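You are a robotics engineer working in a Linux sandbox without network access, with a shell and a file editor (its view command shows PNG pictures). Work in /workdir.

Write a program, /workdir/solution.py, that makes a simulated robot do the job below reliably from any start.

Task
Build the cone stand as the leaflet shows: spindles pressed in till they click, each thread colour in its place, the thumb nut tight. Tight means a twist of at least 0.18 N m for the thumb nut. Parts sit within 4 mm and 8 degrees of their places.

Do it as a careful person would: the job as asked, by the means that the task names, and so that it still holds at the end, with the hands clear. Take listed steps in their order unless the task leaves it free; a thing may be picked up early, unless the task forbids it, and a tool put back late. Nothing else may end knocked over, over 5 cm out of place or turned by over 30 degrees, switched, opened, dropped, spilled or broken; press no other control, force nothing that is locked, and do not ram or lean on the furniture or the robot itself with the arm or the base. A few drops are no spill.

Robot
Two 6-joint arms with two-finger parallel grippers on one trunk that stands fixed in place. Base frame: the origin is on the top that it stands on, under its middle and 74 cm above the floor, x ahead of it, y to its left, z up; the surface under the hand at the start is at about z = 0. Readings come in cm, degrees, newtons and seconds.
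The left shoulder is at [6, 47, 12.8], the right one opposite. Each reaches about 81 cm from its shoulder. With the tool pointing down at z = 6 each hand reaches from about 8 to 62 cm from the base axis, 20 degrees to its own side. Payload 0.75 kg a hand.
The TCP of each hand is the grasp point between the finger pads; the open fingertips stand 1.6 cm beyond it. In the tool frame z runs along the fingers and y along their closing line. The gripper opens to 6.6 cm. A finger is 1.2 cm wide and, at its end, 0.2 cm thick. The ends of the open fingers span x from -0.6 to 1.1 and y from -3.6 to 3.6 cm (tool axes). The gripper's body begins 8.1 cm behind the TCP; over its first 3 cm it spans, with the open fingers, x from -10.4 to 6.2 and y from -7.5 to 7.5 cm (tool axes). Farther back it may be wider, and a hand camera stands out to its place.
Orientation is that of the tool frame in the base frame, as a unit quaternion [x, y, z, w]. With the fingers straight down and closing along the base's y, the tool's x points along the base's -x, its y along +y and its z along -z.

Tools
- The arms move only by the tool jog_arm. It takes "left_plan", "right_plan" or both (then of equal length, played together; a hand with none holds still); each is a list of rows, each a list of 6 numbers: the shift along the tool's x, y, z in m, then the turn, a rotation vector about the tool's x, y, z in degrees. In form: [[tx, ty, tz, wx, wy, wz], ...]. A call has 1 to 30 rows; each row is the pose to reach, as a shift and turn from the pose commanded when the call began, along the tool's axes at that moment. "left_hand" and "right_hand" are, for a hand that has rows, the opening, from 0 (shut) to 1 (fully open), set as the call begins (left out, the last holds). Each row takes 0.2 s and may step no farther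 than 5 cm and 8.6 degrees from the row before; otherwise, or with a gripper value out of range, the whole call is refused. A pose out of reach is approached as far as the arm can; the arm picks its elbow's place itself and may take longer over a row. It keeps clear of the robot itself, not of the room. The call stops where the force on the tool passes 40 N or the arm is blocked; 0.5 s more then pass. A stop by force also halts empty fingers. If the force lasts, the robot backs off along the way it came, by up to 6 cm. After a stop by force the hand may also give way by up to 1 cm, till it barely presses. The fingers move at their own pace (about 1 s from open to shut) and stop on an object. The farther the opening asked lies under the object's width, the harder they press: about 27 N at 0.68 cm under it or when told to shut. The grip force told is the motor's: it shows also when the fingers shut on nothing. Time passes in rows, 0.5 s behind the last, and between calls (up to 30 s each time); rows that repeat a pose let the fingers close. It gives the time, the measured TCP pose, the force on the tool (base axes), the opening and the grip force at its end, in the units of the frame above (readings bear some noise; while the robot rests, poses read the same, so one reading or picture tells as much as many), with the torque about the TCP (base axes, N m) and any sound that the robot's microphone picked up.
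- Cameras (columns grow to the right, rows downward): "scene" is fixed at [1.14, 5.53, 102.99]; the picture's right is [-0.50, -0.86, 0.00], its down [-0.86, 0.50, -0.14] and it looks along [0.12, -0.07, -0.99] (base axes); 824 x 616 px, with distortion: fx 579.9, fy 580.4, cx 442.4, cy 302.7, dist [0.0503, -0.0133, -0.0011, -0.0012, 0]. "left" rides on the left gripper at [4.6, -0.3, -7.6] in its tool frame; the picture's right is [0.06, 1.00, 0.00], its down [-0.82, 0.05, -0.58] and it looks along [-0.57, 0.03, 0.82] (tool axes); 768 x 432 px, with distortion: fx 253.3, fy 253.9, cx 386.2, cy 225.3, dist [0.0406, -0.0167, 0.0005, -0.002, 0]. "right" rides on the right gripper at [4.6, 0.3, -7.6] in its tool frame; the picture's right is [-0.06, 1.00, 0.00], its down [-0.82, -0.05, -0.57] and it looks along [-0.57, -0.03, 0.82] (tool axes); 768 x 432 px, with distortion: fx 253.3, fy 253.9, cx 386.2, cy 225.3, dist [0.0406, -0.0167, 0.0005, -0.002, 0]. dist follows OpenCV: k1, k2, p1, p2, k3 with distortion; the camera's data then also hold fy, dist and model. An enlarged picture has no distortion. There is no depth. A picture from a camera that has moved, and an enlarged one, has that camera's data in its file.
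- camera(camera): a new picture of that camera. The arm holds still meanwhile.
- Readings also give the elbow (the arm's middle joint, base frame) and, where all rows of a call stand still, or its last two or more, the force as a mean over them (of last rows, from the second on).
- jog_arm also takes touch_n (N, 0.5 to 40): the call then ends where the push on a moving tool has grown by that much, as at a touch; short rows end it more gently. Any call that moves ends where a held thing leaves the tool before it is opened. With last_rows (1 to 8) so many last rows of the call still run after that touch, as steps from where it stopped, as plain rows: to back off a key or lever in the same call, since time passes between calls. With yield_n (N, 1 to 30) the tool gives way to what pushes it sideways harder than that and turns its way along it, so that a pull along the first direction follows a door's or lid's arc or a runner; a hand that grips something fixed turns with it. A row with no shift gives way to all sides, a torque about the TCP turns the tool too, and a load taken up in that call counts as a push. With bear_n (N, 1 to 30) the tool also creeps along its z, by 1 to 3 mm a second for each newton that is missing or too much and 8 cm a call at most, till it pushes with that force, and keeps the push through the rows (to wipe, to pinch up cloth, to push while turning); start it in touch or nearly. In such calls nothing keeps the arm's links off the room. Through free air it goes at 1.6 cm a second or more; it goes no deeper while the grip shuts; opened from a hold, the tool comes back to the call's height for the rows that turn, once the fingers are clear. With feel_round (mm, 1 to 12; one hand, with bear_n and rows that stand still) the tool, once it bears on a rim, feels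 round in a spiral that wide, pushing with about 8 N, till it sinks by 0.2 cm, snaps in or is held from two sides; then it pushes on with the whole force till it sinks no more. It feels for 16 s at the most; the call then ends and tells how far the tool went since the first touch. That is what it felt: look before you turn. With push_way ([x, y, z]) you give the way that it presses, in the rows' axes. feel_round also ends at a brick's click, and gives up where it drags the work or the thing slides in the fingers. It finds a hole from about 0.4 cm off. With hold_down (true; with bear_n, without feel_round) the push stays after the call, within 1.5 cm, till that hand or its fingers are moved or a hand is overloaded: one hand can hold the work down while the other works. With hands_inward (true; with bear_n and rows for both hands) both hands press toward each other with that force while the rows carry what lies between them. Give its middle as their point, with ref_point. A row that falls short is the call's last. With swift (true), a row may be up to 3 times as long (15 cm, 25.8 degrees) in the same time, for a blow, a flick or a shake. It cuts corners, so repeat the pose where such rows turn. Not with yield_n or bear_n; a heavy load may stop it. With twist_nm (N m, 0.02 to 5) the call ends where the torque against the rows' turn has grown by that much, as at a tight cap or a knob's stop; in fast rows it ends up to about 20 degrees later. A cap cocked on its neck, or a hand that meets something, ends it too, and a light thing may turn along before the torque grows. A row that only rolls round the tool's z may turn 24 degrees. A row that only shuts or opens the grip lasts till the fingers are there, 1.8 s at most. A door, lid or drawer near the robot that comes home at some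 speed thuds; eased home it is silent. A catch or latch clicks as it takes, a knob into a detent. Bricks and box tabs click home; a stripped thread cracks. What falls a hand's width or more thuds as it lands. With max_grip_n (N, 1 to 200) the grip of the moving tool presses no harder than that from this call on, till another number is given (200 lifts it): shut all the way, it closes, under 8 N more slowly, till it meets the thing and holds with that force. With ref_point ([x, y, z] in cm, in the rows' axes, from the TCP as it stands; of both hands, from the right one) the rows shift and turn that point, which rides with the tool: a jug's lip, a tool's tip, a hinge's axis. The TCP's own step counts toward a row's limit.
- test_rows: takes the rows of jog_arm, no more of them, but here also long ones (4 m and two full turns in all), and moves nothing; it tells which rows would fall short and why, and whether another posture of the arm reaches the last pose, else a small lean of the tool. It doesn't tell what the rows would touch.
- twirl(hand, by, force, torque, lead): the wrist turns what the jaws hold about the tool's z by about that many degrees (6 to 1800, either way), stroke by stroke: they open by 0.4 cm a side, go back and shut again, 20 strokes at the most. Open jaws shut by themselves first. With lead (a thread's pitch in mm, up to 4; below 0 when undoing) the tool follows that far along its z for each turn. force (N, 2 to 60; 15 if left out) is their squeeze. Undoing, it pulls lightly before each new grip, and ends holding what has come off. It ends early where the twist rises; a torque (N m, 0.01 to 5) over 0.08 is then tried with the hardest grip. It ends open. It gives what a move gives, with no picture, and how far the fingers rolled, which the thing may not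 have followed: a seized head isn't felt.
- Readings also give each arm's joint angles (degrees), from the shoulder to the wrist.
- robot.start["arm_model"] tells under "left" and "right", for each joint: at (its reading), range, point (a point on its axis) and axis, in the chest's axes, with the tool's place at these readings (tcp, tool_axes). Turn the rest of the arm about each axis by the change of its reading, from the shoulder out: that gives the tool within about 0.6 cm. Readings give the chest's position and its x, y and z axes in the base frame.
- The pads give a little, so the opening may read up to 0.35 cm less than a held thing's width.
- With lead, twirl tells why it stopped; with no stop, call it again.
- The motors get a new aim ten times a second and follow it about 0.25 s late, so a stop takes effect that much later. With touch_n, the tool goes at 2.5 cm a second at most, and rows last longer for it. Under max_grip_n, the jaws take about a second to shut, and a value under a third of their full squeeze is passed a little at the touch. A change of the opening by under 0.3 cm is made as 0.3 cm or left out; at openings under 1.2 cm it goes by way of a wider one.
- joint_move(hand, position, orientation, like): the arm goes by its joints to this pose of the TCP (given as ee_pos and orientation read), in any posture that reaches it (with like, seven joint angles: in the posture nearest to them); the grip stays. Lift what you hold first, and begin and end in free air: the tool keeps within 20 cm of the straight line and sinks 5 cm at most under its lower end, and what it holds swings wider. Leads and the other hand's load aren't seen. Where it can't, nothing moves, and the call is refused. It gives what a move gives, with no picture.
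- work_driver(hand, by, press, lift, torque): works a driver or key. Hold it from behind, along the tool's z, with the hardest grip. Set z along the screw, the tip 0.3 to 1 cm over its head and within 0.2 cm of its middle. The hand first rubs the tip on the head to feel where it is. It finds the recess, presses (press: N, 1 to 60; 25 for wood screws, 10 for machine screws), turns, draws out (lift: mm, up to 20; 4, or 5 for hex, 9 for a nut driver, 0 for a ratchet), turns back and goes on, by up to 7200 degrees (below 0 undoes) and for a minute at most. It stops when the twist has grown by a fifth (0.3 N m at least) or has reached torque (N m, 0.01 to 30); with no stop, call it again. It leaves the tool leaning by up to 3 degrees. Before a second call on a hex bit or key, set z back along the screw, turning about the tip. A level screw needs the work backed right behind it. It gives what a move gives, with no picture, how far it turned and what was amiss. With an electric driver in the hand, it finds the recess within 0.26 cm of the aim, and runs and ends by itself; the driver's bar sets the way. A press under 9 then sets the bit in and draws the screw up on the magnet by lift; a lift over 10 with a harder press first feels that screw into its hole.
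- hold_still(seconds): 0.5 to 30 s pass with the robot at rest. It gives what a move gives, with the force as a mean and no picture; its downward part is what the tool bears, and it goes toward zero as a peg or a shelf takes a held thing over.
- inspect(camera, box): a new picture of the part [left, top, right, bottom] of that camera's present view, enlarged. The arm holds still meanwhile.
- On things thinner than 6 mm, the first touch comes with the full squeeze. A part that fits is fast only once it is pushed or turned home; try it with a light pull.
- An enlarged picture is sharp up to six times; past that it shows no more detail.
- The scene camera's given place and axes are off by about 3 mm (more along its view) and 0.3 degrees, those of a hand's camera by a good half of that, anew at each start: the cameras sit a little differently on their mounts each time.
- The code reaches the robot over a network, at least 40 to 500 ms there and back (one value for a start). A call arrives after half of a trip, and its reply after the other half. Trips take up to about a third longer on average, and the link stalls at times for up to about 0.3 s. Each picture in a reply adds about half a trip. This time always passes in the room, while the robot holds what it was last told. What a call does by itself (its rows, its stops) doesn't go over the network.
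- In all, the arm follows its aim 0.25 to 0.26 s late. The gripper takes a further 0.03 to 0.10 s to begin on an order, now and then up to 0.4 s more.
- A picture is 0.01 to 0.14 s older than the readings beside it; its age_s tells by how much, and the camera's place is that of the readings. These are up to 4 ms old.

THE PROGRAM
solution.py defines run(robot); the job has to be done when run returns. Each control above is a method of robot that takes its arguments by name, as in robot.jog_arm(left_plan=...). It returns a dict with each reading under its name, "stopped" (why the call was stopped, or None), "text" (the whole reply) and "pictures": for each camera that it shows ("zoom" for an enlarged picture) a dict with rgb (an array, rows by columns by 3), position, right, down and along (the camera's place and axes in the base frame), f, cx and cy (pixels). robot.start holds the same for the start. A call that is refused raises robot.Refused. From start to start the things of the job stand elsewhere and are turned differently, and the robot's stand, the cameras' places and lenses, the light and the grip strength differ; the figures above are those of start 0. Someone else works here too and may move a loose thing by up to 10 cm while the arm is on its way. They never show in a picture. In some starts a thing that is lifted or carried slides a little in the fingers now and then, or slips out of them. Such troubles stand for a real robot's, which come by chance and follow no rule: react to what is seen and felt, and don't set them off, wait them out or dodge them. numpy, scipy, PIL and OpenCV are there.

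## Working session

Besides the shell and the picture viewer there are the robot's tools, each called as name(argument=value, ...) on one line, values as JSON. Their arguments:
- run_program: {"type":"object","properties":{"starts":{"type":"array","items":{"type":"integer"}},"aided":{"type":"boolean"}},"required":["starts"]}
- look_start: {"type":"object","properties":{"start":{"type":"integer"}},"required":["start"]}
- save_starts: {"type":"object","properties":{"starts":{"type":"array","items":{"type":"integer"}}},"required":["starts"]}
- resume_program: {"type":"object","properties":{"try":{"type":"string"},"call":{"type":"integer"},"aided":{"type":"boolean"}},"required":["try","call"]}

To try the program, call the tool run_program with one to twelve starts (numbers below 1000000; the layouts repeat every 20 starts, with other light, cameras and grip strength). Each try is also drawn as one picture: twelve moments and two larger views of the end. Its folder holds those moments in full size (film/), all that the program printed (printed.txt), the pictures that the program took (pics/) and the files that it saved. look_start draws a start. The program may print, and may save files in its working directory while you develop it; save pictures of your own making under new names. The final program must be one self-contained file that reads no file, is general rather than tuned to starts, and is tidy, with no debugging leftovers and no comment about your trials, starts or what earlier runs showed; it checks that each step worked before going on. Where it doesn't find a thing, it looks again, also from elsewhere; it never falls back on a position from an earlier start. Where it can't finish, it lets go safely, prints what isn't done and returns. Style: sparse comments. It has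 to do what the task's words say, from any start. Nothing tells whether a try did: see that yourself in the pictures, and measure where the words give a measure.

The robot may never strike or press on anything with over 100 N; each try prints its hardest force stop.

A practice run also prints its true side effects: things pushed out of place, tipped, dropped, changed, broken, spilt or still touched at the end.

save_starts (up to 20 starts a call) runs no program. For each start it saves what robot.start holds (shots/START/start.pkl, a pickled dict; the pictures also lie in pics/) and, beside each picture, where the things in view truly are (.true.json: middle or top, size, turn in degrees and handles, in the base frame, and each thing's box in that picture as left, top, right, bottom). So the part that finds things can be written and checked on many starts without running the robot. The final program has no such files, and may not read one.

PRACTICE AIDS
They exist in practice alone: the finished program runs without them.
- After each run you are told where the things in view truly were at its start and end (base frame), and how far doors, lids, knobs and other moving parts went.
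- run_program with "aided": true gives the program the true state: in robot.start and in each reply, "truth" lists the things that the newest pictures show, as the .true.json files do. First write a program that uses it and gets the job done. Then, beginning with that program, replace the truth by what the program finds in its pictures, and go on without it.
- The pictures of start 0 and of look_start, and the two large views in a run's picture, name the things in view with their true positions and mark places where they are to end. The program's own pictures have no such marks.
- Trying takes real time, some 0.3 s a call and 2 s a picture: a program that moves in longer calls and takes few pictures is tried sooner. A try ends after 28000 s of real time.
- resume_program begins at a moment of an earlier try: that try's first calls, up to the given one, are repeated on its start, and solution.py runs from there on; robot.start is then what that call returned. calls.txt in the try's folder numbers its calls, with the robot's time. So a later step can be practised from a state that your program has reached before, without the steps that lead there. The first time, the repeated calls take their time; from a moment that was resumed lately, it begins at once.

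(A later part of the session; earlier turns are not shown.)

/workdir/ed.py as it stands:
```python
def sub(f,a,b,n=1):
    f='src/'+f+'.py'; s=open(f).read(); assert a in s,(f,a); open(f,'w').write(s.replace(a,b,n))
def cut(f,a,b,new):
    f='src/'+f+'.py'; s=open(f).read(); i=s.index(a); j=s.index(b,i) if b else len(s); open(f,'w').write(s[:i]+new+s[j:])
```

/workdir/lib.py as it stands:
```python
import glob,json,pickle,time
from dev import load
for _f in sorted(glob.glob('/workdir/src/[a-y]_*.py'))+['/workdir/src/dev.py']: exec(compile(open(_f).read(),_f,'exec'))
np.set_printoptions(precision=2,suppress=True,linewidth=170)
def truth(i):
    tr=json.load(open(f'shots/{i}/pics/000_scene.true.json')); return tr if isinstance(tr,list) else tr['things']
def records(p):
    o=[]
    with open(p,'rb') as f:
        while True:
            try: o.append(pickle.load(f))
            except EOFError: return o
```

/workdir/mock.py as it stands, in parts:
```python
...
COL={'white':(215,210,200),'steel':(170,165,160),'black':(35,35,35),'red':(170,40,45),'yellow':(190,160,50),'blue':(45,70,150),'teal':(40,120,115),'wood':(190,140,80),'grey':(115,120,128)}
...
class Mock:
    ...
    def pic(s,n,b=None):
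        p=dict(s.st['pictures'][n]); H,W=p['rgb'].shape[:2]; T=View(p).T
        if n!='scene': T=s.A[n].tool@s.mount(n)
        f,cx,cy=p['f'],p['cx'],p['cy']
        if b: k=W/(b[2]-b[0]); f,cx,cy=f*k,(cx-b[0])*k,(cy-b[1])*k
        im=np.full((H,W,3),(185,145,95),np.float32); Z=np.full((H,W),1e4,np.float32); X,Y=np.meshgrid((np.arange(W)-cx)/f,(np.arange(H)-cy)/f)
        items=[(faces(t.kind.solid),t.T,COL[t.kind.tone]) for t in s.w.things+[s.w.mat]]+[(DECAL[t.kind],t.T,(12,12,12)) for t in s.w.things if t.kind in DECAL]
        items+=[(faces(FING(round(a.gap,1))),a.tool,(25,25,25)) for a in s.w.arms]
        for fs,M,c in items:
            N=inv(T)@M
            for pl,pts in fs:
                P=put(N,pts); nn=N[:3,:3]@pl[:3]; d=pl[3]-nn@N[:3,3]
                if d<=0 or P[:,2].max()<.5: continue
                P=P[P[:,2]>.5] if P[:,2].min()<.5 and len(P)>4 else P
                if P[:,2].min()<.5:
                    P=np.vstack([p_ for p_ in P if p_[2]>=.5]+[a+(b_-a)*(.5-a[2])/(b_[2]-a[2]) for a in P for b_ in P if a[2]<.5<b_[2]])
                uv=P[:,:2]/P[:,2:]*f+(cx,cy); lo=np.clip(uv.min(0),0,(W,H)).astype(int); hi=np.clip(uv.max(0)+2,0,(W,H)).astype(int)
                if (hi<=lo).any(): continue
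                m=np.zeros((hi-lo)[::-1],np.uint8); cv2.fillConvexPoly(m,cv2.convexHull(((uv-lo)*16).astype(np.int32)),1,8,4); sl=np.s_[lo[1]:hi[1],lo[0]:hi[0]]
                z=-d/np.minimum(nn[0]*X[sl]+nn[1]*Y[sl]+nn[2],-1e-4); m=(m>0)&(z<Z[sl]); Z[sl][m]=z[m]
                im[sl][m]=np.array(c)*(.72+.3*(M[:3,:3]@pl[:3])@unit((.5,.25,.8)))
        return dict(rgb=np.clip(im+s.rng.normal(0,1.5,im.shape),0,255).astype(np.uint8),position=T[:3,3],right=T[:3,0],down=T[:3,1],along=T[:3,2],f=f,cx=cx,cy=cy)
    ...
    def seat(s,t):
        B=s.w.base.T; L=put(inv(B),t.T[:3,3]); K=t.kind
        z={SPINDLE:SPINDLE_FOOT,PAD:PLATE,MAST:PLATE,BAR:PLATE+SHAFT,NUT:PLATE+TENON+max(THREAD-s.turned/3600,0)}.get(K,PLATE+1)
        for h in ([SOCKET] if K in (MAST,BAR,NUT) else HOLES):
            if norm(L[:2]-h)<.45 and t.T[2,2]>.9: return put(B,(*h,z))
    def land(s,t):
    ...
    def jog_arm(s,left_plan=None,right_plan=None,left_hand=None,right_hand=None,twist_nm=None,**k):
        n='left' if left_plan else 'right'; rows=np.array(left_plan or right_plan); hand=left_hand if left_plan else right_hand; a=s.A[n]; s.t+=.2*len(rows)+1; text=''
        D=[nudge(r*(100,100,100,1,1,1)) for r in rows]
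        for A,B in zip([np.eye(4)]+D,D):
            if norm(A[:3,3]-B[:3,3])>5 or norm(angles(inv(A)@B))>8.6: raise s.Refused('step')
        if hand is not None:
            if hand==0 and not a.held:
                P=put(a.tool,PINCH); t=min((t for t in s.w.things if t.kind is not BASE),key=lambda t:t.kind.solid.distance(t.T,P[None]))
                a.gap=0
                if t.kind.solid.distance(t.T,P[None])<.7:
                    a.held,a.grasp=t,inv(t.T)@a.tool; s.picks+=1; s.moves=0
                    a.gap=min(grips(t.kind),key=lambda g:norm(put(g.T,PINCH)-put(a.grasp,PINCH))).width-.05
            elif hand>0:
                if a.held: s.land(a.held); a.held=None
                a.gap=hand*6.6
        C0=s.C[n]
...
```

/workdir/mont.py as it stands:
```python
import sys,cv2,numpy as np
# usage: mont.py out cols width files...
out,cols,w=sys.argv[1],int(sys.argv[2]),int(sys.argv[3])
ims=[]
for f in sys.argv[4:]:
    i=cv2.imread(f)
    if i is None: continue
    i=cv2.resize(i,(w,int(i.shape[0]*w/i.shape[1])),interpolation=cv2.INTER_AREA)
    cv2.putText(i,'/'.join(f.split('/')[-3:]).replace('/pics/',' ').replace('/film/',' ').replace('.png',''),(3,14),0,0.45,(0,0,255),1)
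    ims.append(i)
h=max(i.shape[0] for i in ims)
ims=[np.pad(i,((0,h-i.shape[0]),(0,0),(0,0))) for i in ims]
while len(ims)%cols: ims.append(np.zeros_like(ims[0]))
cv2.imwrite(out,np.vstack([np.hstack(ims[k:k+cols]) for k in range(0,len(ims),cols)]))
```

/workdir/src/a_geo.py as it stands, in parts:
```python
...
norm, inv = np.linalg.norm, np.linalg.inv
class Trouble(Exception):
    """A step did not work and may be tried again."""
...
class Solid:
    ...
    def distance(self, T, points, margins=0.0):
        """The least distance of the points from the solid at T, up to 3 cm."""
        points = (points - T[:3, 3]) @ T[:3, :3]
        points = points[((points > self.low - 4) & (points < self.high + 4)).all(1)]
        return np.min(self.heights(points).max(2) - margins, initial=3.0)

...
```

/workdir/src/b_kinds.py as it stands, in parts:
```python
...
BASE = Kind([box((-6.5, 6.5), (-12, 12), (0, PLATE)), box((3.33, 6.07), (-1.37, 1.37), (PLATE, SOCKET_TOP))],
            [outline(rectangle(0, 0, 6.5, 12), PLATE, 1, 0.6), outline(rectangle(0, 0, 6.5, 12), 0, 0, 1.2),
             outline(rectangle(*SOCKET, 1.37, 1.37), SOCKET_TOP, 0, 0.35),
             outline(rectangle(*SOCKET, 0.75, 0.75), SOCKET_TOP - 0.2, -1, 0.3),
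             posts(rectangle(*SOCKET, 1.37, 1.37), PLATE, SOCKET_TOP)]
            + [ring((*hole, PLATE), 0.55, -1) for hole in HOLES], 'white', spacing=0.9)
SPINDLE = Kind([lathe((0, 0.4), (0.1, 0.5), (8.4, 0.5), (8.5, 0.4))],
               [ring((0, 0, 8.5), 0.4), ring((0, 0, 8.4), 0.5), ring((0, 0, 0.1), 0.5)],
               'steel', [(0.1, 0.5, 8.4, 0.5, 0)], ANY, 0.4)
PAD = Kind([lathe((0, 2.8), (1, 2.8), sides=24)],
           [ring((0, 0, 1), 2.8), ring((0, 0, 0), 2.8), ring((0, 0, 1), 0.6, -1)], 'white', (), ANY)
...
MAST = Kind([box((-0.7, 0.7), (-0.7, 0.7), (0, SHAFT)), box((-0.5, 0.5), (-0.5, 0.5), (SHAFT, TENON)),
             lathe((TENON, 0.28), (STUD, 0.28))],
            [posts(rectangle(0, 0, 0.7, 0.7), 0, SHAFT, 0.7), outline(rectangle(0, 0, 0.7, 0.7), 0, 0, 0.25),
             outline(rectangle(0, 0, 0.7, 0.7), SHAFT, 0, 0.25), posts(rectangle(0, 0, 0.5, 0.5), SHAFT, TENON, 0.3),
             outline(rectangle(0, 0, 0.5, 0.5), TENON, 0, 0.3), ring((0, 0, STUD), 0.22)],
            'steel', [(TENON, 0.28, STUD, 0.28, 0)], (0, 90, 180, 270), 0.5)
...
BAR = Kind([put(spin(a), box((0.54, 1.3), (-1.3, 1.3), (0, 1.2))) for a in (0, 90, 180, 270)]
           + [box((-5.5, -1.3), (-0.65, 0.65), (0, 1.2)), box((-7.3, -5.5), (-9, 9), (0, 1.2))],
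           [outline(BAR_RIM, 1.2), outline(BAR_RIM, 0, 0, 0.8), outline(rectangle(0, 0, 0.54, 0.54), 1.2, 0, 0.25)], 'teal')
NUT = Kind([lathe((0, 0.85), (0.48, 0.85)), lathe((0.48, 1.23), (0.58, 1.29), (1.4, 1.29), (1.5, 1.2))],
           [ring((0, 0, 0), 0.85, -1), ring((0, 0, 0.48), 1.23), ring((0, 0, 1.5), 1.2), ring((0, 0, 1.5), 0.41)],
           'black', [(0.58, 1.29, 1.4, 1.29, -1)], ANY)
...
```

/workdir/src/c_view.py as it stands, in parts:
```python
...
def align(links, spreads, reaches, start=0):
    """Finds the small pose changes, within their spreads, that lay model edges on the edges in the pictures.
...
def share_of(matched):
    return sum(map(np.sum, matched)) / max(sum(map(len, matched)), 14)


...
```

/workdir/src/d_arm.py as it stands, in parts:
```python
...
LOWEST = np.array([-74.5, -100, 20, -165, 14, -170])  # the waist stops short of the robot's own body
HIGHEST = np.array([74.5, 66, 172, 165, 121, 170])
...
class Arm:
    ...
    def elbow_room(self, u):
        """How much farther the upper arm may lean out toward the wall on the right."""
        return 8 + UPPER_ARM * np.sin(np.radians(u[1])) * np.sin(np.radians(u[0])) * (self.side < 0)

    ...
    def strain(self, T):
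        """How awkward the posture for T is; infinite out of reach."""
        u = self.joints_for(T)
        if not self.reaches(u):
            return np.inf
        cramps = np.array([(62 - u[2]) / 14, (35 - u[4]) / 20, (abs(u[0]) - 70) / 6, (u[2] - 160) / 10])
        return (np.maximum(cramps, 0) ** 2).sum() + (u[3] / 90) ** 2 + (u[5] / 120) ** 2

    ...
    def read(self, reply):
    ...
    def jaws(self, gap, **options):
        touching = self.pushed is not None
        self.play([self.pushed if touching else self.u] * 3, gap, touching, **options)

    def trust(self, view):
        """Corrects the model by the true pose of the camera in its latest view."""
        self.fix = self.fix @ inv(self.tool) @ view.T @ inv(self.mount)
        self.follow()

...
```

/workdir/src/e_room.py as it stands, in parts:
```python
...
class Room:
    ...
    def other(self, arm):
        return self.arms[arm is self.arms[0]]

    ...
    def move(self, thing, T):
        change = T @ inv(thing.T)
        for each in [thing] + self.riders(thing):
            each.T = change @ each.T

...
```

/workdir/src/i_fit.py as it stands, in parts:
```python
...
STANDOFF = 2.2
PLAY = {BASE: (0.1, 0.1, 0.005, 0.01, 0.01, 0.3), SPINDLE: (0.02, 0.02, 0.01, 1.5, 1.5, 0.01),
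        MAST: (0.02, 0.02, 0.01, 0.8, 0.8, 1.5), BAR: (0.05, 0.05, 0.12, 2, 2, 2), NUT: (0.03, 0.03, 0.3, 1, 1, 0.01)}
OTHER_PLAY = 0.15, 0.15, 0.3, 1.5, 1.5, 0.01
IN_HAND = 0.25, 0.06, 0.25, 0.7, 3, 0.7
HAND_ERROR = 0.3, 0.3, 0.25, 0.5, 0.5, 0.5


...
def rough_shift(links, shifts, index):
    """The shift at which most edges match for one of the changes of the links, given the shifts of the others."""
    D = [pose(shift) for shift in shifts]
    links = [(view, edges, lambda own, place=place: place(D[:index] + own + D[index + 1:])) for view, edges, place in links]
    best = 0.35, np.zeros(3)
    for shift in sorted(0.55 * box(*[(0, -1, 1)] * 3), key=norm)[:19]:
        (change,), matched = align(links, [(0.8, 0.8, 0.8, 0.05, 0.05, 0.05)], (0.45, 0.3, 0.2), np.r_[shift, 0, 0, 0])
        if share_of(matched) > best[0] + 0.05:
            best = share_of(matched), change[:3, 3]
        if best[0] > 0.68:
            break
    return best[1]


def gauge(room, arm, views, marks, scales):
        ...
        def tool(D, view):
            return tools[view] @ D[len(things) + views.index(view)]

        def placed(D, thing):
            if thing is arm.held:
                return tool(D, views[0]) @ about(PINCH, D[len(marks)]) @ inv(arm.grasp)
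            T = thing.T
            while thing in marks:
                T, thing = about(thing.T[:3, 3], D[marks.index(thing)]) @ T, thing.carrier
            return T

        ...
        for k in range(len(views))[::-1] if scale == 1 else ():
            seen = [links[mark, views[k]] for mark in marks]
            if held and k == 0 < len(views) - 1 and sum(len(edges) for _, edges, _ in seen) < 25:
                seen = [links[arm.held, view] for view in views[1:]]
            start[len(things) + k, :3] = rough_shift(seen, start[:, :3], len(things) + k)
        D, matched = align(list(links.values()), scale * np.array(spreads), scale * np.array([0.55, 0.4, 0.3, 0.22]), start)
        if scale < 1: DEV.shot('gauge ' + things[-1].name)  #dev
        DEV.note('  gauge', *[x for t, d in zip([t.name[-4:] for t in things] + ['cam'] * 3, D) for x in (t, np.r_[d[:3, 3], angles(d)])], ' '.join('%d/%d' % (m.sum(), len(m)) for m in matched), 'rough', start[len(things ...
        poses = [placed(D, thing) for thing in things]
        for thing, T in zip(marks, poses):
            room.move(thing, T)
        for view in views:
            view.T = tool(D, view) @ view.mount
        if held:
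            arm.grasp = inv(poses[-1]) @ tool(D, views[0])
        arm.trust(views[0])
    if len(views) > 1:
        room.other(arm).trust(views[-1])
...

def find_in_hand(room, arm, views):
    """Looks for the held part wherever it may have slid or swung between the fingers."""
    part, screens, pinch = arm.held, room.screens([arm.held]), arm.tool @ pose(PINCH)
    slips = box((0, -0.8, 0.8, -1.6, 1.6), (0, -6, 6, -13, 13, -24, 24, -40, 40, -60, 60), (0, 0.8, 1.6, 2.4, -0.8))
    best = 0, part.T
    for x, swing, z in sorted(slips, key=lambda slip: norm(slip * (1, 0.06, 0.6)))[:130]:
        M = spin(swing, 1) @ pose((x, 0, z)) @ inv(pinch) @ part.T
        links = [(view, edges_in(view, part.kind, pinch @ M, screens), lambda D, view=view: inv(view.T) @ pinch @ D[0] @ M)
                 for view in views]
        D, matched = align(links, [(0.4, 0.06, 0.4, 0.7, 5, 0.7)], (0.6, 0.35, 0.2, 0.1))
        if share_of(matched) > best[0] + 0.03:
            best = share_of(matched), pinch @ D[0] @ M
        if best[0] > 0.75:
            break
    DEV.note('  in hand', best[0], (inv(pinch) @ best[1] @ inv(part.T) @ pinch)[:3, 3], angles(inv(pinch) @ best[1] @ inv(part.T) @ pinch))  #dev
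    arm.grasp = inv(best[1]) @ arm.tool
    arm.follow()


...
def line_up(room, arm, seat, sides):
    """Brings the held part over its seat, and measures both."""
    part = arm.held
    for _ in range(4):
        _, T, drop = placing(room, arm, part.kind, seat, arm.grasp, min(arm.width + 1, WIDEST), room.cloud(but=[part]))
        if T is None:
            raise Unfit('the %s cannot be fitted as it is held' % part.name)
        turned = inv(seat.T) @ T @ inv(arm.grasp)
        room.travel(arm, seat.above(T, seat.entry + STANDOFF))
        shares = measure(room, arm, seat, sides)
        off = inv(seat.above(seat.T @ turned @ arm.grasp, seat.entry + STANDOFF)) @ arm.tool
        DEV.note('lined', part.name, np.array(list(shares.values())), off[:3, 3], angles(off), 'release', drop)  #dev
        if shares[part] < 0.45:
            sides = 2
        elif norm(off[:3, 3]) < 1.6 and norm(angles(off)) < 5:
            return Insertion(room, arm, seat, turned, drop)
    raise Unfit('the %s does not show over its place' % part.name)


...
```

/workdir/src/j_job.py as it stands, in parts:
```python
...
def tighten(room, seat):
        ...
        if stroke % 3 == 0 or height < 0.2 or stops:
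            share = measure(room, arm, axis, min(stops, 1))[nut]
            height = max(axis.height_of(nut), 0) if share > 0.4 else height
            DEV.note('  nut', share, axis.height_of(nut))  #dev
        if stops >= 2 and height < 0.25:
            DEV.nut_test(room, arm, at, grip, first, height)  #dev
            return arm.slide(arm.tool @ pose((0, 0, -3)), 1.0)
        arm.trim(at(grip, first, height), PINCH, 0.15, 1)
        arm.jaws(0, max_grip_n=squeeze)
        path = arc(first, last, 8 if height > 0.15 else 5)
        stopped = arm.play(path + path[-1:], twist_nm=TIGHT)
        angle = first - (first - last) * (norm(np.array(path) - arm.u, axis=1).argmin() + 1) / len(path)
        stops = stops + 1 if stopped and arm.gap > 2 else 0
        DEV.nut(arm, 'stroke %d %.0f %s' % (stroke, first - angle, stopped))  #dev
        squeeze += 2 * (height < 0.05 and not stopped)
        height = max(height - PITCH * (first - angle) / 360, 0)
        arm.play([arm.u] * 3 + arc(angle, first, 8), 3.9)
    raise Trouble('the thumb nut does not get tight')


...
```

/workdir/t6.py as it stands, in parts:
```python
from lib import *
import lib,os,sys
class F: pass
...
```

```bash
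cd /workdir && grep -v '!!' /tmp/m117/notes.txt | sed -E 's/ +/ /g; s/\[ /[/g; s/ \]/]/g; s/([^0-9])0\.([0-9])/\1.\2/g' | sed -n '/STATE ready/,/TROUBLE/p' | cut -c1-230 ; grep -v '!!' /tmp/m0/notes.txt | sed -E 's/ +/ /g; s/\[ /[/g; s/ \]/]/g; s/([^0-9])0\.([0-9])/\1.\2/g' | sed -n '/STATE step2/,/TROUBLE/p' | cut -c1-250
```

```text
STATE ready call 25 time 48.6
plan spindle left .59 3.2 tilt 20. at [0. 0. 4.] [-53.31 -30.44 154.14 4.74 36.47 -11.49]
locate spindle .82 [.93 .93] moved [-.1 .12 .01] z 1.32 free 1.22 [-.13 .13 .01]
 trim [-0. -0. -0.] [-.01 .01 .05]
 trim [.01 .01 -0.] [-.01 .01 .05]
grip spindle .95 1. [0. -.01 -0.] 0
watch 5.84 [-135. 53.]
 gauge base [-0. .01 0. -0. -0. .01] ndle [-.08 .01 .18 .05 -.23 -.01] cam [-.02 -.01 -0. .04 .12 .15] cam [.02 -.04 .01 -.13 -.1 -.06] 54/54 127/127 44/53 25/25 rough [0. -.01 -.04 .03 -.01 -.06]
 gauge base [-0. 0. 0. -0. -0. -0.] ndle [0. 0. -.01 .05 .06 -.02] cam [-0. 0. .01 -0. -.01 0.] cam [-0. -0. 0. -.01 0. -0.] 52/54 127/127 49/52 26/26 rough 
lined spindle [.99 .96] [-.12 .04 .15] [.12 -.09 -.05] release 0.
 sunk -.43 [-0. -0.] Fz 0
watch 5. [-135. 53.]
 gauge base [.02 .05 0. -0. -0. .08] ndle [-.23 -.03 .22 -.23 12.01 .11] cam [-.11 -.43 .56 .11 .53 .15] cam [-.05 0. .02 -.03 .01 -.05] 30/30 88/88 36/40 7/12 rough [-.07 -.47 .52 0. -0. -0.]
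 gauge base [-0. 0. 0. -0. -0. .01] ndle [-.03 -0. .04 -.03 -.09 .02] cam [-0. -.01 .01 .01 .05 .03] cam [-0. -0. .01 -.01 -.01 -.01] 25/39 86/86 23/36 9/46 rough 
 in hand .78 [.42 .02 -.26] [.24 -11.48 -.15]
 gauge base [-0. 0. -0. -0. -0. 0.] ndle [-0. 0. -.01 .06 -.05 -.02] cam [-0. -0. 0. -0. .04 .03] cam [-0. -.01 -0. -.01 .01 -0.] 27/40 84/84 31/35 8/9 rough 
 is in .89 -.89 [.39 .36] 1.74
 press 6. -1.99 [.24 -.4] Fz 0
CLICK False
watch 5.67 [-135. 53.]
 gauge base [0. 0. -0. -0. 0. -.01] ndle [-.3 -.02 .29 -.17 11.73 .08] cam [-.09 -.03 -.09 -.38 .55 .05] cam [.01 .01 0. .03 -.03 .01] 26/26 92/92 27/30 2/2 rough [-.02 .06 -.15 0. 0. -0.]
 gauge base [-0. -0. -0. -0. -0. -.01] ndle [.05 0. -.03 .02 .97 -.02] cam [.01 .01 -.01 .03 .04 -.04] cam [0. 0. .01 0. -.01 0.] 21/26 93/93 19/32 7/37 rough 
 in hand .83 [.46 -0. -.45] [-.19 -20.22 .08]
 gauge base [-0. 0. 0. -0. -0. -0.] ndle [.05 0. -.04 .03 -.17 -.01] cam [-0. -0. .01 -.01 .03 0.] cam [-0. -0. -.01 -.01 .01 0.] 21/26 92/92 29/36 2/3 rough 
 is in .79 -1.59 [.09 -.18] 5.83
 press 6. -2.66 [.24 -.39] Fz 0
CLICK False
watch 7. [-135. 53.]
 gauge base [.01 0. 0. -0. 0. -.09] ndle [.1 .01 .1 .46 5.49 -.12] cam [-0. -.05 -.01 -.39 .52 -.32] cam [.01 .03 .02 .03 -.05 .08] 25/25 76/76 31/34 0/0 rough [-.01 -.02 0. 0. 0. -0.]
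 gauge base [0. 0. 0. -0. 0. -0.] ndle [-.01 -0. .04 -.02 1.01 0.] cam [-0. -.01 0. -.03 .04 -0.] cam [-0. -0. 0. -0. -0. 0.] 25/25 76/76 24/31 0/0 rough 
 is in .77 -2.74 [.55 -.82] 8.35
TROUBLE Trouble('the spindle is not in its hole') call 52
STATE step2 call 139 time 236.
plan foam pad left 1.24 6.6 tilt 0. at [0. 0. .95] [-59.74 11.47 116.99 1.57 50.91 -.69]
locate foam pad .99 [.97 .97] moved [-.01 0. -.04] z .56 free .27 [-0. -0. -0.]
 trim [0. -0. -0.] [-0. -0. 0.]
 trim [-0. -0. -0.] [-0. 0. -0.]
grip foam pad 5.55 5.6 [0. 0. -0.] 0
watch 7.02 [-90. 71.]
 gauge base [-0. -.02 -0. 0. -0. -.07] ndle [-0. 0. 0. -.56 .77 -0.] pad [0. 0. -.02 -.02 .07 0.] cam [.03 0. -.01 0. .06 -.01] cam [-.1 -.06 .06 -.33 -.02 .18] 60/60 106/109 0/0 28/52 54/66 56/56 rough [.06 .04 .03 -.09 .06 .04]
 gauge base [-0. -0. -0. 0. -0. 0.] ndle [-0. -0. -0. .06 -.48 0.] pad [-0. -0. 0. 0. 0. 0.] cam [-.01 .01 -0. .03 .03 -0.] cam [-.01 -.01 .01 -.03 .01 .05] 60/60 103/109 0/0 21/53 53/66 56/56 rough 
lined foam pad [.96 .4 .89] [-0. -.09 -.03] [-.55 .31 -.08] release 1.2
 sunk -.97 [0. 0.] Fz 0
watch 8.19 [-90. 71.]
 gauge base [-0. -0. -0. 0. -0. .01] ndle [-0. -0. 0. .04 -.04 0.] pad [-0. 0. .01 -.13 .16 0.] cam [.03 .04 -.02 .21 -.1 .03] cam [-.01 -.01 -.01 -.04 -0. .04] 68/68 98/101 0/0 10/10 46/66 49/51 rough [.01 .01 .03 -.01 -0. -.01]
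 gauge base [-0. 0. 0. -0. -0. 0.] ndle [-0. -0. 0. 0. .01 -0.] pad [0. -0. 0. .01 .01 -0.] cam [0. 0. 0. .01 -.01 0.] cam [.01 0. -0. -0. -.01 .01] 66/66 97/103 0/0 10/10 44/65 53/55 rough 
 is in .81 -.96 [.01 .06] 1.49
 sunk -6.35 [-0. 0.] Fz 0
watch 5.41 [-90. 71.]
 gauge base [-0. .02 -0. -0. -0. -.02] ndle [.02 .01 -0. 2.41 -.87 0.] pad [.03 .02 -.05 .36 .11 -0.] cam [-.15 .05 -.06 .48 .97 -.19] cam [.03 .1 -.06 .2 -.04 -.22] 91/91 95/99 64/71 25/53 17/45 20/39 rough [-0. .05 .05 -.05 -0. .04]
 gauge base [-0. -0. 0. -0. 0. 0.] ndle [0. 0. -0. -.04 -.07 0.] pad [0. -0. -0. .02 .08 -0.] cam [-0. -0. .02 -.05 -0. .01] cam [0. -.01 .01 -.02 0. .03] 90/90 91/99 49/71 13/53 13/43 13/33 rough 
SEATED? foam pad .34 [.03 .03 -.05] [.38 .19 .01]
watch 6.7 [-90. 71.]
watch 5.44 [-30. 62.]
explore [2.37 2.76]
 explored 1 3
 gauge base [.02 0. 0. -0. -0. -.03] ndle [.02 .02 -0. .69 .12 0.] pad [.01 -.01 .01 .4 -.25 0.] cam [-.07 -.01 -.03 .06 .34 -.19] cam [-.03 .01 0. .09 .08 -0.] cam [-.01 .09 .15 -.07 .13 .02] 89/90 94/98 149/162 65/71 26/53 17/67 15/45 14/33 25/44 r
 gauge base [-0. -0. 0. 0. 0. .01] ndle [0. 0. -0. -.15 .02 -0.] pad [0. -0. -.01 .07 -.04 0.] cam [0. .01 .02 -.01 -.03 .06] cam [0. -0. .01 -.01 -0. -0.] cam [-0. 0. .01 -0. .01 -.01] 88/88 90/98 149/162 53/71 19/53 12/67 15/41 14/33 27/46 rough 
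SEATED? foam pad .47 [.01 -.01 0.] [.48 -.28 -.01]
TROUBLE Lost('the foam pad is not where it was') call 175
```

```bash
cd /workdir && python3 mont.py /tmp/a.png 2 768 /tmp/m117/f002_gaugespindle_0.jpg /tmp/m117/f002_gaugespindle_1.jpg /tmp/m117/f003_gaugespindle_0.jpg /tmp/m117/f003_gaugespindle_1.jpg; grep -h '^after' runs/016*/notes.txt | cut -c1-60 | awk '{print $2,$3,$4,$5}' | tr '\n' ';'
```

```text
spindle 0.64 37 [-1.65;spindle 0.93 54 [-1.66;spindle 0.79 46 [-1.74;foam pad 0.91 42;foam pad 0.86 38;foam pad 0.87 41;cone holder 0.89 40;cone holder 0.78 35;cone holder 0.9 45;yellow cone 0.82 72;red cone 0.91 81;blue cone 0.97 85;spindle 0.66 38 [-1.76;spindle 0.74 43 [-1.59;spindle 0.81 47 [-1.75;foam pad 0.91 42;foam pad 0.87 39;foam pad 0.93 43;spindle 0.86 50 [-1.77;spindle 0.95 55 [-1.73;spindle 0.88 51 [-1.79;foam pad 1. 45;foam pad 0.18 8;foam pad 1. 45;
```

View /tmp/a.png

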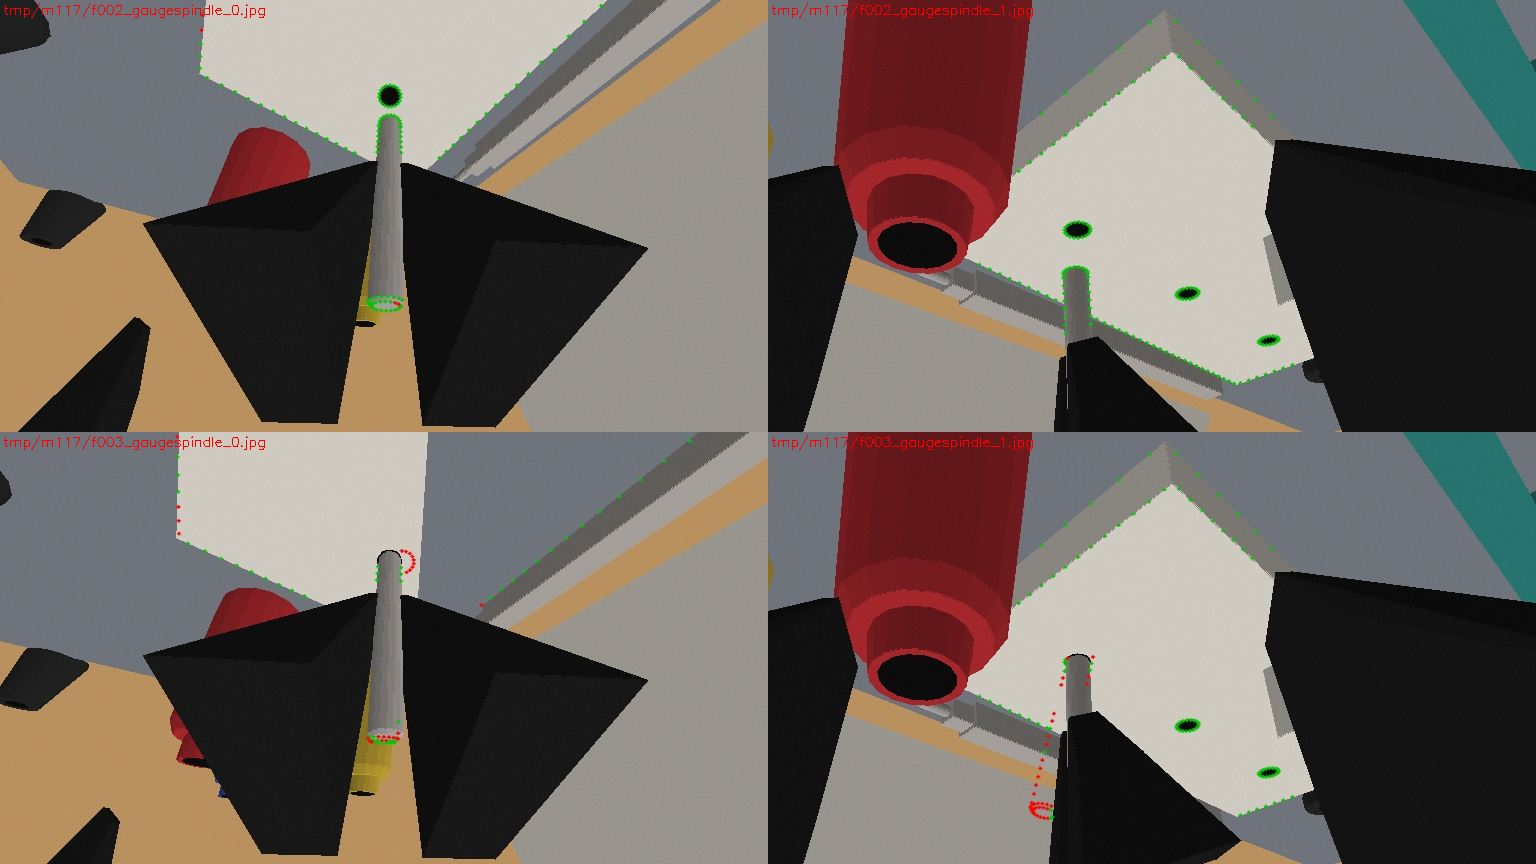

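```bash
cd /workdir && python3 - <<'E'
s=open('mock.py').read()
s=s.replace("                P=P[P[:,2]>.5] if P[:,2].min()<.5 and len(P)>4 else P\n","")
s=s.replace("COL[t.kind.tone]) for t","(255,255,255) if t.kind is PAD else COL[t.kind.tone]) for t")
s=s.replace("cv2.convexHull(((uv-lo)*16).astype(np.int32))","cv2.convexHull((np.clip(uv-lo,-3e4,3e4)*16).astype(np.int32))")
open('mock.py','w').write(s)
E
cat > mk.sh <<'E'
#!/bin/bash
# mk.sh "0" "117 3:4" ... two at a time
printf '%s\n' "$@" | xargs -P2 -I{} bash -c 'a="{}"; s=${a%% *}; SHOT=$SHOT timeout 540 python3 mock.py $a > /tmp/o$s 2>&1'
for a in "$@"; do s=${a%% *}; cut -c1-150 /tmp/o$s | head -12; grep -E 'TROUBLE|CRASH|stopover' /tmp/m$s/notes.txt | cut -c1-150; grep STATE /tmp/m$s/notes.txt | tail -1; done
E
chmod +x mk.sh; SHOT=1 ./mk.sh 0 117
```

```text
Stopped, as the thumb nut does not get tight. Not done: thumb nut.
0 calls 1238 sim 2967 cpu 127
TROUBLE Trouble('the spindle is not in its hole') call 44
TROUBLE Trouble('the spindle is not in its hole') call 74
TROUBLE Lost('the spindle is not where it was') call 103
stopover guide bar [ -3.  -27.    1.2] -90.
TROUBLE Trouble('the thumb nut does not get tight') call 796
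TROUBLE Trouble('the thumb nut does not get tight') call 1001
TROUBLE Trouble('the thumb nut does not get tight') call 1235
STATE step14 call 618 time 1047.8
CRASH AssertionError()
117 calls 628 sim 1005 cpu 211
TROUBLE Trouble('the spindle is not in its hole') call 49
TROUBLE Lost('the spindle is not where it was') call 75
stopover mast [ -9.  -24.    1.3] 90.
stopover guide bar [ 6.  24.   1.2] -150.
TROUBLE Unfit('the guide bar cannot be fitted as it is held') call 554
TROUBLE Unfit('the guide bar cannot be fitted as it is held') call 580
stopover guide bar [ 9.  27.   1.2] 180.
TROUBLE Trouble('the fingers missed the guide bar') call 608
stopover guide bar [ 9.  27.   1.2] 180.
TROUBLE Lost('the guide bar is not where it was') call 615
stopover guide bar [ 9.  27.   1.2] 180.
TROUBLE Lost('the guide bar is not where it was') call 628
CRASH Traceback (most recent call last):
    put_aside(room, things[0], stopover(room, things[0], seat))
STATE step12 call 540 time 837.4
```

```bash
cd /workdir && cat > mn.sh <<'E'
#!/bin/bash
grep -v '!!' /tmp/m$1/notes.txt | sed -E 's/ +/ /g; s/\[ /[/g; s/ \]/]/g; s/([^0-9])0\.([0-9])/\1.\2/g'
E
chmod +x mn.sh; ./mn.sh 0 | sed -n '/STATE ready/,/TROUBLE/p' | cut -c1-230 | tail -14;  ./mn.sh 0 | sed -n '/STATE step14/,/TROUBLE/p' | grep -v -E 'gauge|trim' | cut -c1-200 | head -20; ./mn.sh 117 | sed -n '/STATE step12/,$p' | grep -v -E 'trim' | cut -c1-220 | head -40
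```

```text
 gauge base [0. -0. -0. -0. 0. .01] ndle [-0. 0. .01 .08 .08 -.04] cam [0. 0. -.01 0. .01 -.01] cam [-.01 0. .01 .03 .03 0.] 27/27 131/135 23/35 21/42 rough 
 in hand .92 [.24 -.1 -.04] [-1.55 -5.91 .8]
 gauge base [0. 0. 0. -0. -0. -0.] ndle [.03 .01 -.04 -.07 -.44 .02] cam [-.01 -0. -0. -0. 0. -.01] cam [.01 0. .01 .01 -.03 0.] 27/27 125/129 32/38 12/13 rough 
 is in .86 -.47 [0. -.05] 3.42
 press 6. -1.55 [-.16 .44] Fz 0
 press 10.67 -3.4 [-.3 .8] Fz 0
CLICK False
watch 7.42 [-15. 53.]
 gauge base [-0. .01 0. 0. -0. -.01] ndle [-.05 .03 .04 .17 12.84 -.1] cam [-.08 -.01 .02 -0. -.05 -.02] cam [.02 -.01 -0. -.03 -.07 .02] 23/24 130/133 25/28 0/0 rough [0. 0. 0. .01 0. -.02]
 gauge base [0. -0. 0. 0. 0. .01] ndle [.06 -0. -.03 -.04 -.14 .03] cam [-0. -0. -.01 -.01 -.04 .02] cam [-0. 0. .02 .02 -.01 -.01] 24/24 128/132 20/30 8/31 rough 
 in hand .79 [-.08 .01 .04] [.13 .59 -.1]
 gauge base [0. -0. 0. 0. 0. .01] ndle [.05 -.01 -.03 -.07 -.07 .05] cam [0. -0. -0. -.01 -.04 .02] cam [0. 0. .01 .01 -.01 -0.] 24/24 127/131 21/30 6/33 rough 
 is in .43 -3.33 [-.3 1.64] 15.23
TROUBLE Trouble('the spindle is not in its hole') call 44
STATE step14 call 618 time 1047.8
strokes right 28. 130 0
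watch 6.44 [60. 71.]
 nut .82 .64
stroke 0 130 None Fz 0 Tz 0 gap 2.55 0
stroke 1 130 None Fz 0 Tz 0 gap 2.55 0
stroke 2 130 None Fz 0 Tz 0 gap 2.55 0
 nut .82 .59
stroke 3 130 None Fz 0 Tz 0 gap 2.55 0
stroke 4 130 None Fz 0 Tz 0 gap 2.55 0
stroke 5 130 None Fz 0 Tz 0 gap 2.55 0
 nut .82 .42
stroke 6 130 None Fz 0 Tz 0 gap 2.55 0
stroke 7 130 None Fz 0 Tz 0 gap 1.35 0
stroke 8 130 None Fz 0 Tz 0 gap 0 0
 nut .23 .39
stroke 9 130 None Fz 0 Tz 0 gap 0 0
stroke 10 130 None Fz 0 Tz 0 gap 0 0
stroke 11 130 None Fz 0 Tz 0 gap 0 0
 nut .21 .27
STATE step12 call 540 time 837.4
plan guide bar left 3.34 4.8 tilt 28. at [0. 0. 1.17] [-53.86 9.03 125.69 38.38 48.77 -110.1]
locate guide bar .85 [.81 1.] moved [.12 -.02 .12] z .72 free 1.21 [-.12 -.07 .13]
grip guide bar 2.55 2.6 [-0. 0. 0.] 0
watch 3.65 [-105. 82.]
watch 7.68 [-75. 62.]
 gauge base [.01 -.02 -0. 0. -0. .21] mast [-0. -0. -0. .12 -0. 5.23] bar [-.04 .01 .17 -.06 -.67 .28] cam [-.2 -.02 -.35 .32 .32 -.09] cam [-.33 .02 .04 .04 -.19 0.] cam [-.14 .03 -.08 .28 -.37 .28] 20/24 0/0 0/0 49/78 
 gauge base [.01 0. 0. 0. -0. -.01] mast [0. -0. 0. .03 -.09 .1] bar [.02 0. -.03 -.02 .09 .02] cam [.04 .01 .01 .02 -.02 -.05] cam [.01 -.01 -0. -.02 0. .05] cam [-.01 .04 0. -.1 .01 .05] 20/24 0/0 0/0 37/79 8/71 20/85 
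lined guide bar [.83 .28 .98] [-.24 .09 -.17] [2.9 -.1 5.01] release 0.
TROUBLE Unfit('the guide bar cannot be fitted as it is held') call 554
 sunk .6 [0. 0.] Fz 0
 sunk .32 [0. 0.] Fz 0
plan guide bar left 5.25 4.8 tilt 20. at [0. 0. 1.13] [-73.31 38.02 73.99 -7.48 48.92 20.76]
locate guide bar .82 [.83 1.] moved [-.06 -.37 -.11] z .49 free 2.57 [.02 .47 .59]
grip guide bar 2.55 2.6 [0. .02 -0.] 0
watch 2.66 [-75. 62.]
watch 5.65 [-120. 71.]
 gauge base [-.01 .03 -0. -0. -0. -.22] mast [-0. 0. -0. -.25 .66 -4.8] bar [.04 0. -.01 -.86 -.07 .78] cam [-.19 .08 .36 -.47 -1.37 .6] cam [-1.17 -.38 -.13 -.56 -.53 -.05] cam [-.54 -.19 -1.33 -.29 .11 .11] 1/43 0/0 0/
 gauge base [0. .01 -0. 0. -0. -0.] mast [0. 0. -0. .06 -.02 .08] bar [-0. 0. -.01 -.09 .08 -.01] cam [.01 -0. -.01 .07 -.02 0.] cam [-0. .01 -.04 -0. .03 -0.] cam [-0. -.02 -.04 -.03 .05 .02] 1/33 0/0 0/0 72/98 67/77 24
 in hand .48 [-.04 -.02 -.27] [.11 -14.71 -.87]
 gauge base [0. .01 -0. -0. -0. -0.] mast [0. 0. -0. -.01 .01 .06] bar [-.01 -0. .03 .01 -.1 -0.] cam [-.01 .02 -.01 .08 .02 -0.] cam [.01 -.01 -.03 -.02 -.03 .02] cam [.02 .01 -.05 .01 -0. -.04] 1/33 0/0 0/0 77/109 67/7
lined guide bar [.03 .62 .45] [.31 -.02 -.07] [-2.61 -16.86 -4.22] release 0.
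TROUBLE Unfit('the guide bar cannot be fitted as it is held') call 580
explore [2.33 .7]
explore [2.33 .7]
 explored 9 4
 sunk 2.49 [.07 .06] Fz 0
 sunk 2.5 [.03 .03] Fz 0
stopover guide bar [9. 27. 1.2] 180.
plan guide bar left .39 4.8 tilt 0. at [0. 0. .95] [-72.46 41.07 66.5 .04 72.33 47.62]
locate guide bar .61 [.47 .44] moved [-.19 .03 -.1] z .5 free 1.67 [.05 .06 .24]
locate guide bar .53 [.51 .51] moved [-.22 .07 -.06] z .54 free .35 [0. -.02 -.04]
grip guide bar 0 2.6 [.01 .01 0.] 0
TROUBLE Trouble('the fingers missed the guide bar') call 608
stopover guide bar [9. 27. 1.2] 180.
plan guide bar left .4 4.8 tilt 0. at [0. 0. .95] [-72.65 40.84 67.03 .04 72.02 45.47]
locate guide bar .61 [.46 .48] moved [.06 -.03 -.01] z .53 free 1.25 [-.05 -.05 -.15]
locate guide bar .57 [.49 .51] moved [.04 -.02 -.01] z .53 free 1.2 [-0. -.02 -.03]
TROUBLE Lost('the guide bar is not where it was') call 615
again guide bar 2 1 [.71 .57] [20.83 -5.19 1.21] [-0. 0. 1.]
```

```bash
cd /workdir && ls /tmp/m117 | grep -i 'gaugeguide' | head -6; f=$(ls /tmp/m117/*gaugeguide*_0.jpg | head -1); python3 mont.py /tmp/a.png 2 768 $f ${f%_0.jpg}_1.jpg ${f%_0.jpg}_2.jpg
```

```text
f072_gaugeguidebar_0.jpg
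f072_gaugeguidebar_1.jpg
f072_gaugeguidebar_2.jpg
f074_gaugeguidebar_0.jpg
f074_gaugeguidebar_1.jpg
f074_gaugeguidebar_2.jpg
```

View /tmp/a.png

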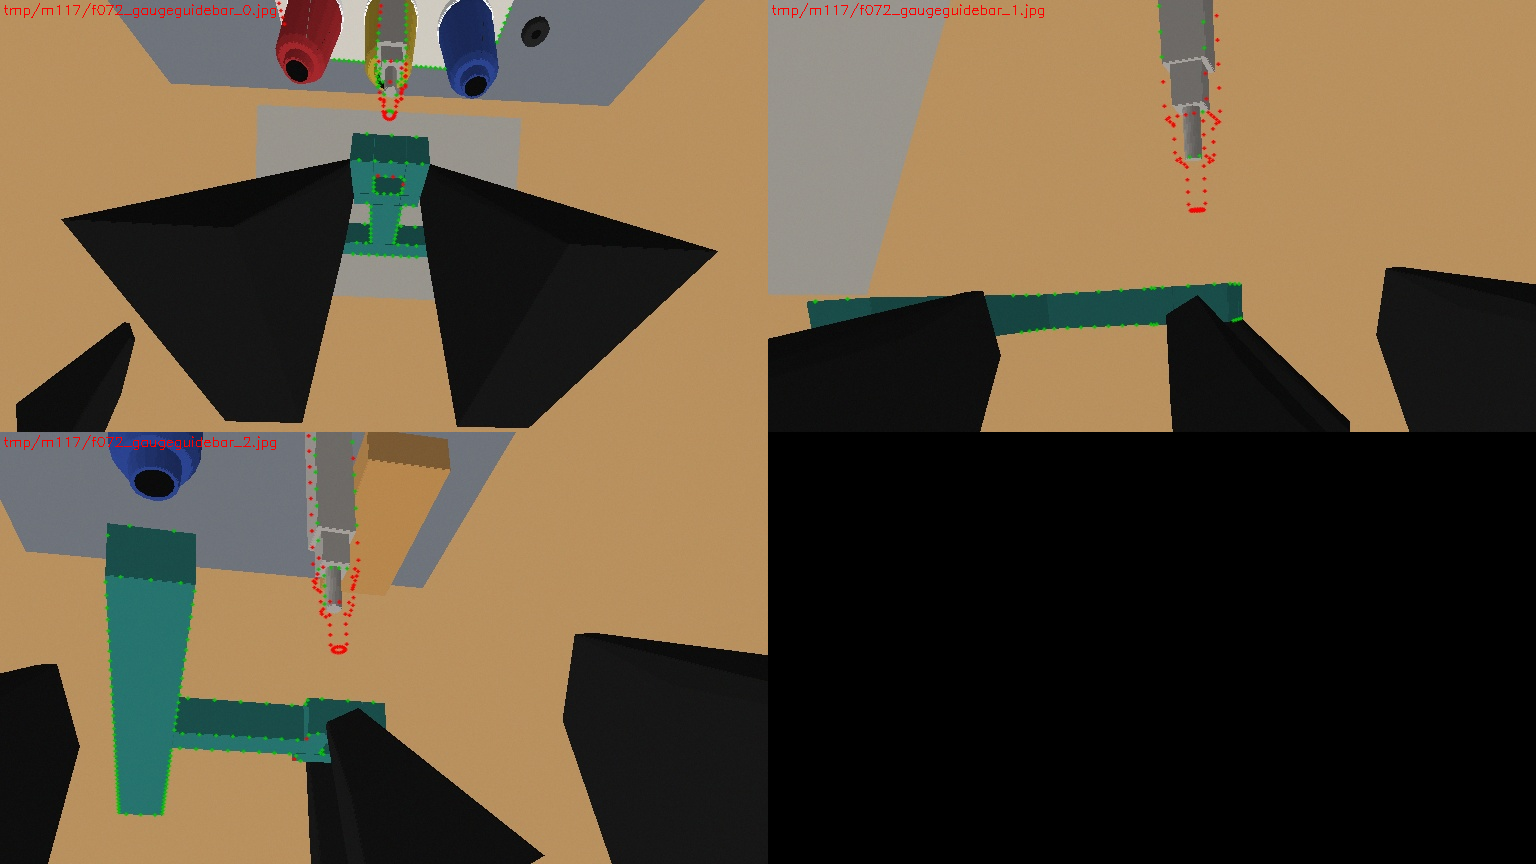

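```bash
cd /workdir && python3 - <<'E'
from ed import *
sub('i_fit','''PLAY = {BASE: (0.1, 0.1, 0.005, 0.01, 0.01, 0.3), SPINDLE: (0.02, 0.02, 0.01, 1.5, 1.5, 0.01),
        MAST: (0.02, 0.02, 0.01, 0.8, 0.8, 1.5), BAR: (0.05, 0.05, 0.12, 2, 2, 2), NUT: (0.03, 0.03, 0.3, 1, 1, 0.01)}
OTHER_PLAY = 0.15, 0.15, 0.3, 1.5, 1.5, 0.01
IN_HAND = 0.25, 0.06, 0.25, 0.7, 3, 0.7
HAND_ERROR = 0.3, 0.3, 0.25, 0.5, 0.5, 0.5
''','''PLAY = {BASE: (0.05, 0.05, 0.005, 0.01, 0.01, 0.2), SPINDLE: (0.01, 0.01, 0.01, 0.7, 0.7, 0.01),
        MAST: (0.01, 0.01, 0.01, 0.4, 0.4, 0.5), BAR: (0.03, 0.03, 0.08, 1.2, 1.2, 1), NUT: (0.02, 0.02, 0.2, 0.5, 0.5, 0.01)}
OTHER_PLAY = 0.1, 0.1, 0.2, 0.8, 0.8, 0.01
IN_HAND = 0.12, 0.03, 0.12, 0.4, 1.3, 0.4
HAND_ERROR = 0.15, 0.15, 0.13, 0.27, 0.27, 0.27
''')
sub('i_fit',"align(links, [(0.8, 0.8, 0.8, 0.05, 0.05, 0.05)], (0.45, 0.3, 0.2), np.r_[shift, 0, 0, 0])","align(links, [(0.25, 0.25, 0.25, 0.05, 0.05, 0.05)], (0.45, 0.3, 0.2), np.r_[shift, 0, 0, 0])")
cut('i_fit','''        poses = [placed(D, thing) for thing in things]
''','''def find_in_hand''','''        shares = {thing: share_of(matched[i * len(views):(i + 1) * len(views)]) for i, thing in enumerate(things)}
        poses = {thing: placed(D, thing) for thing in things if shares[thing] > 0.35}
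        for thing, T in poses.items():
            room.move(thing, T)
            if thing is arm.held:
                arm.grasp = inv(T) @ tool(D, views[0])
        for k, view in enumerate(views):
            if share_of(matched[k::len(views)]) > 0.4:
                view.T = tool(D, view) @ view.mount
        arm.trust(views[0])
    if len(views) > 1:
        room.other(arm).trust(views[-1])
    return shares


''')
sub('i_fit',"    best = 0, part.T\n","    best = 0.5, part.T\n")
sub('i_fit',"[(0.4, 0.06, 0.4, 0.7, 5, 0.7)]","[(0.25, 0.03, 0.25, 0.4, 3, 0.4)]")
sub('i_fit',"        if shares[part] < 0.45:","        if shares[part] < 0.45 or shares[seat.carrier] < 0.35 and sides == 1:")
sub('d_arm','''        cramps = np.array([(62 - u[2]) / 14, (35 - u[4]) / 20, (abs(u[0]) - 70) / 6, (u[2] - 160) / 10])
''','''        spare = np.r_[np.minimum(u - LOWEST, HIGHEST - u), 2 * self.elbow_room(u)]
        cramps = np.r_[(62 - u[2]) / 14, (35 - u[4]) / 20, 1.4 - spare / (3, 4, 8, 8, 5, 8, 3)]
''')
sub('j_job','''        arm.jaws(0, max_grip_n=squeeze)
''','''        arm.jaws(0, max_grip_n=squeeze)
        if not 2 < arm.gap < 3:
            arm.jaws(3.9)
            raise Trouble('the fingers missed the thumb nut')
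''')
sub('j_job',"stops = stops + 1 if stopped and arm.gap > 2 else 0","stops = stops + 1 if stopped else 0")
s=open('mock.py').read()
s=s.replace("if norm(L[:2]-h)<.45 and","if norm(L[:2]-h)<(.45 if L[2]>z+(3 if K is MAST else 1.1) else 1.3) and")
s=s.replace("key=lambda t:t.kind.solid.distance(t.T,P[None]))","key=lambda t:t.kind.solid.distance(t.T,P[None])-(t.kind is NUT))")
open('mock.py','w').write(s)
E
SHOT=1 ./mk.sh 0 117
```

```text
The cone stand is built.
0 calls 608 sim 1145 cpu 73
stopover guide bar [ -3.  -27.    1.2] -60.
STATE step14 call 516 time 856.
The cone stand is built.
117 calls 617 sim 1104 cpu 85
stopover mast [ -9.  -24.    1.3] 90.
stopover guide bar [ 0.  27.   1.2] -120.
STATE step14 call 529 time 821.
```

```bash
cd /workdir && ./mk.sh "101 1:6 5:8 9:10 13:10" "104 2:25 8:25 12:28 15:9"
```

```text
TROUBLE Lost('the spindle is not where it was') call 30
stopover spindle None None
TROUBLE Lost('the spindle is not where it was') call 87
stopover spindle None None
TROUBLE Lost('the spindle is not where it was') call 92
STATE step1 call 86 time 158.4
TROUBLE Lost('the spindle is not where it was') call 70
TROUBLE Lost('the spindle is not where it was') call 78
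stopover spindle None None
TROUBLE Lost('the spindle is not where it was') call 83
stopover spindle None None
TROUBLE Lost('the spindle is not where it was') call 88
STATE step0 call 50 time 85.2
```

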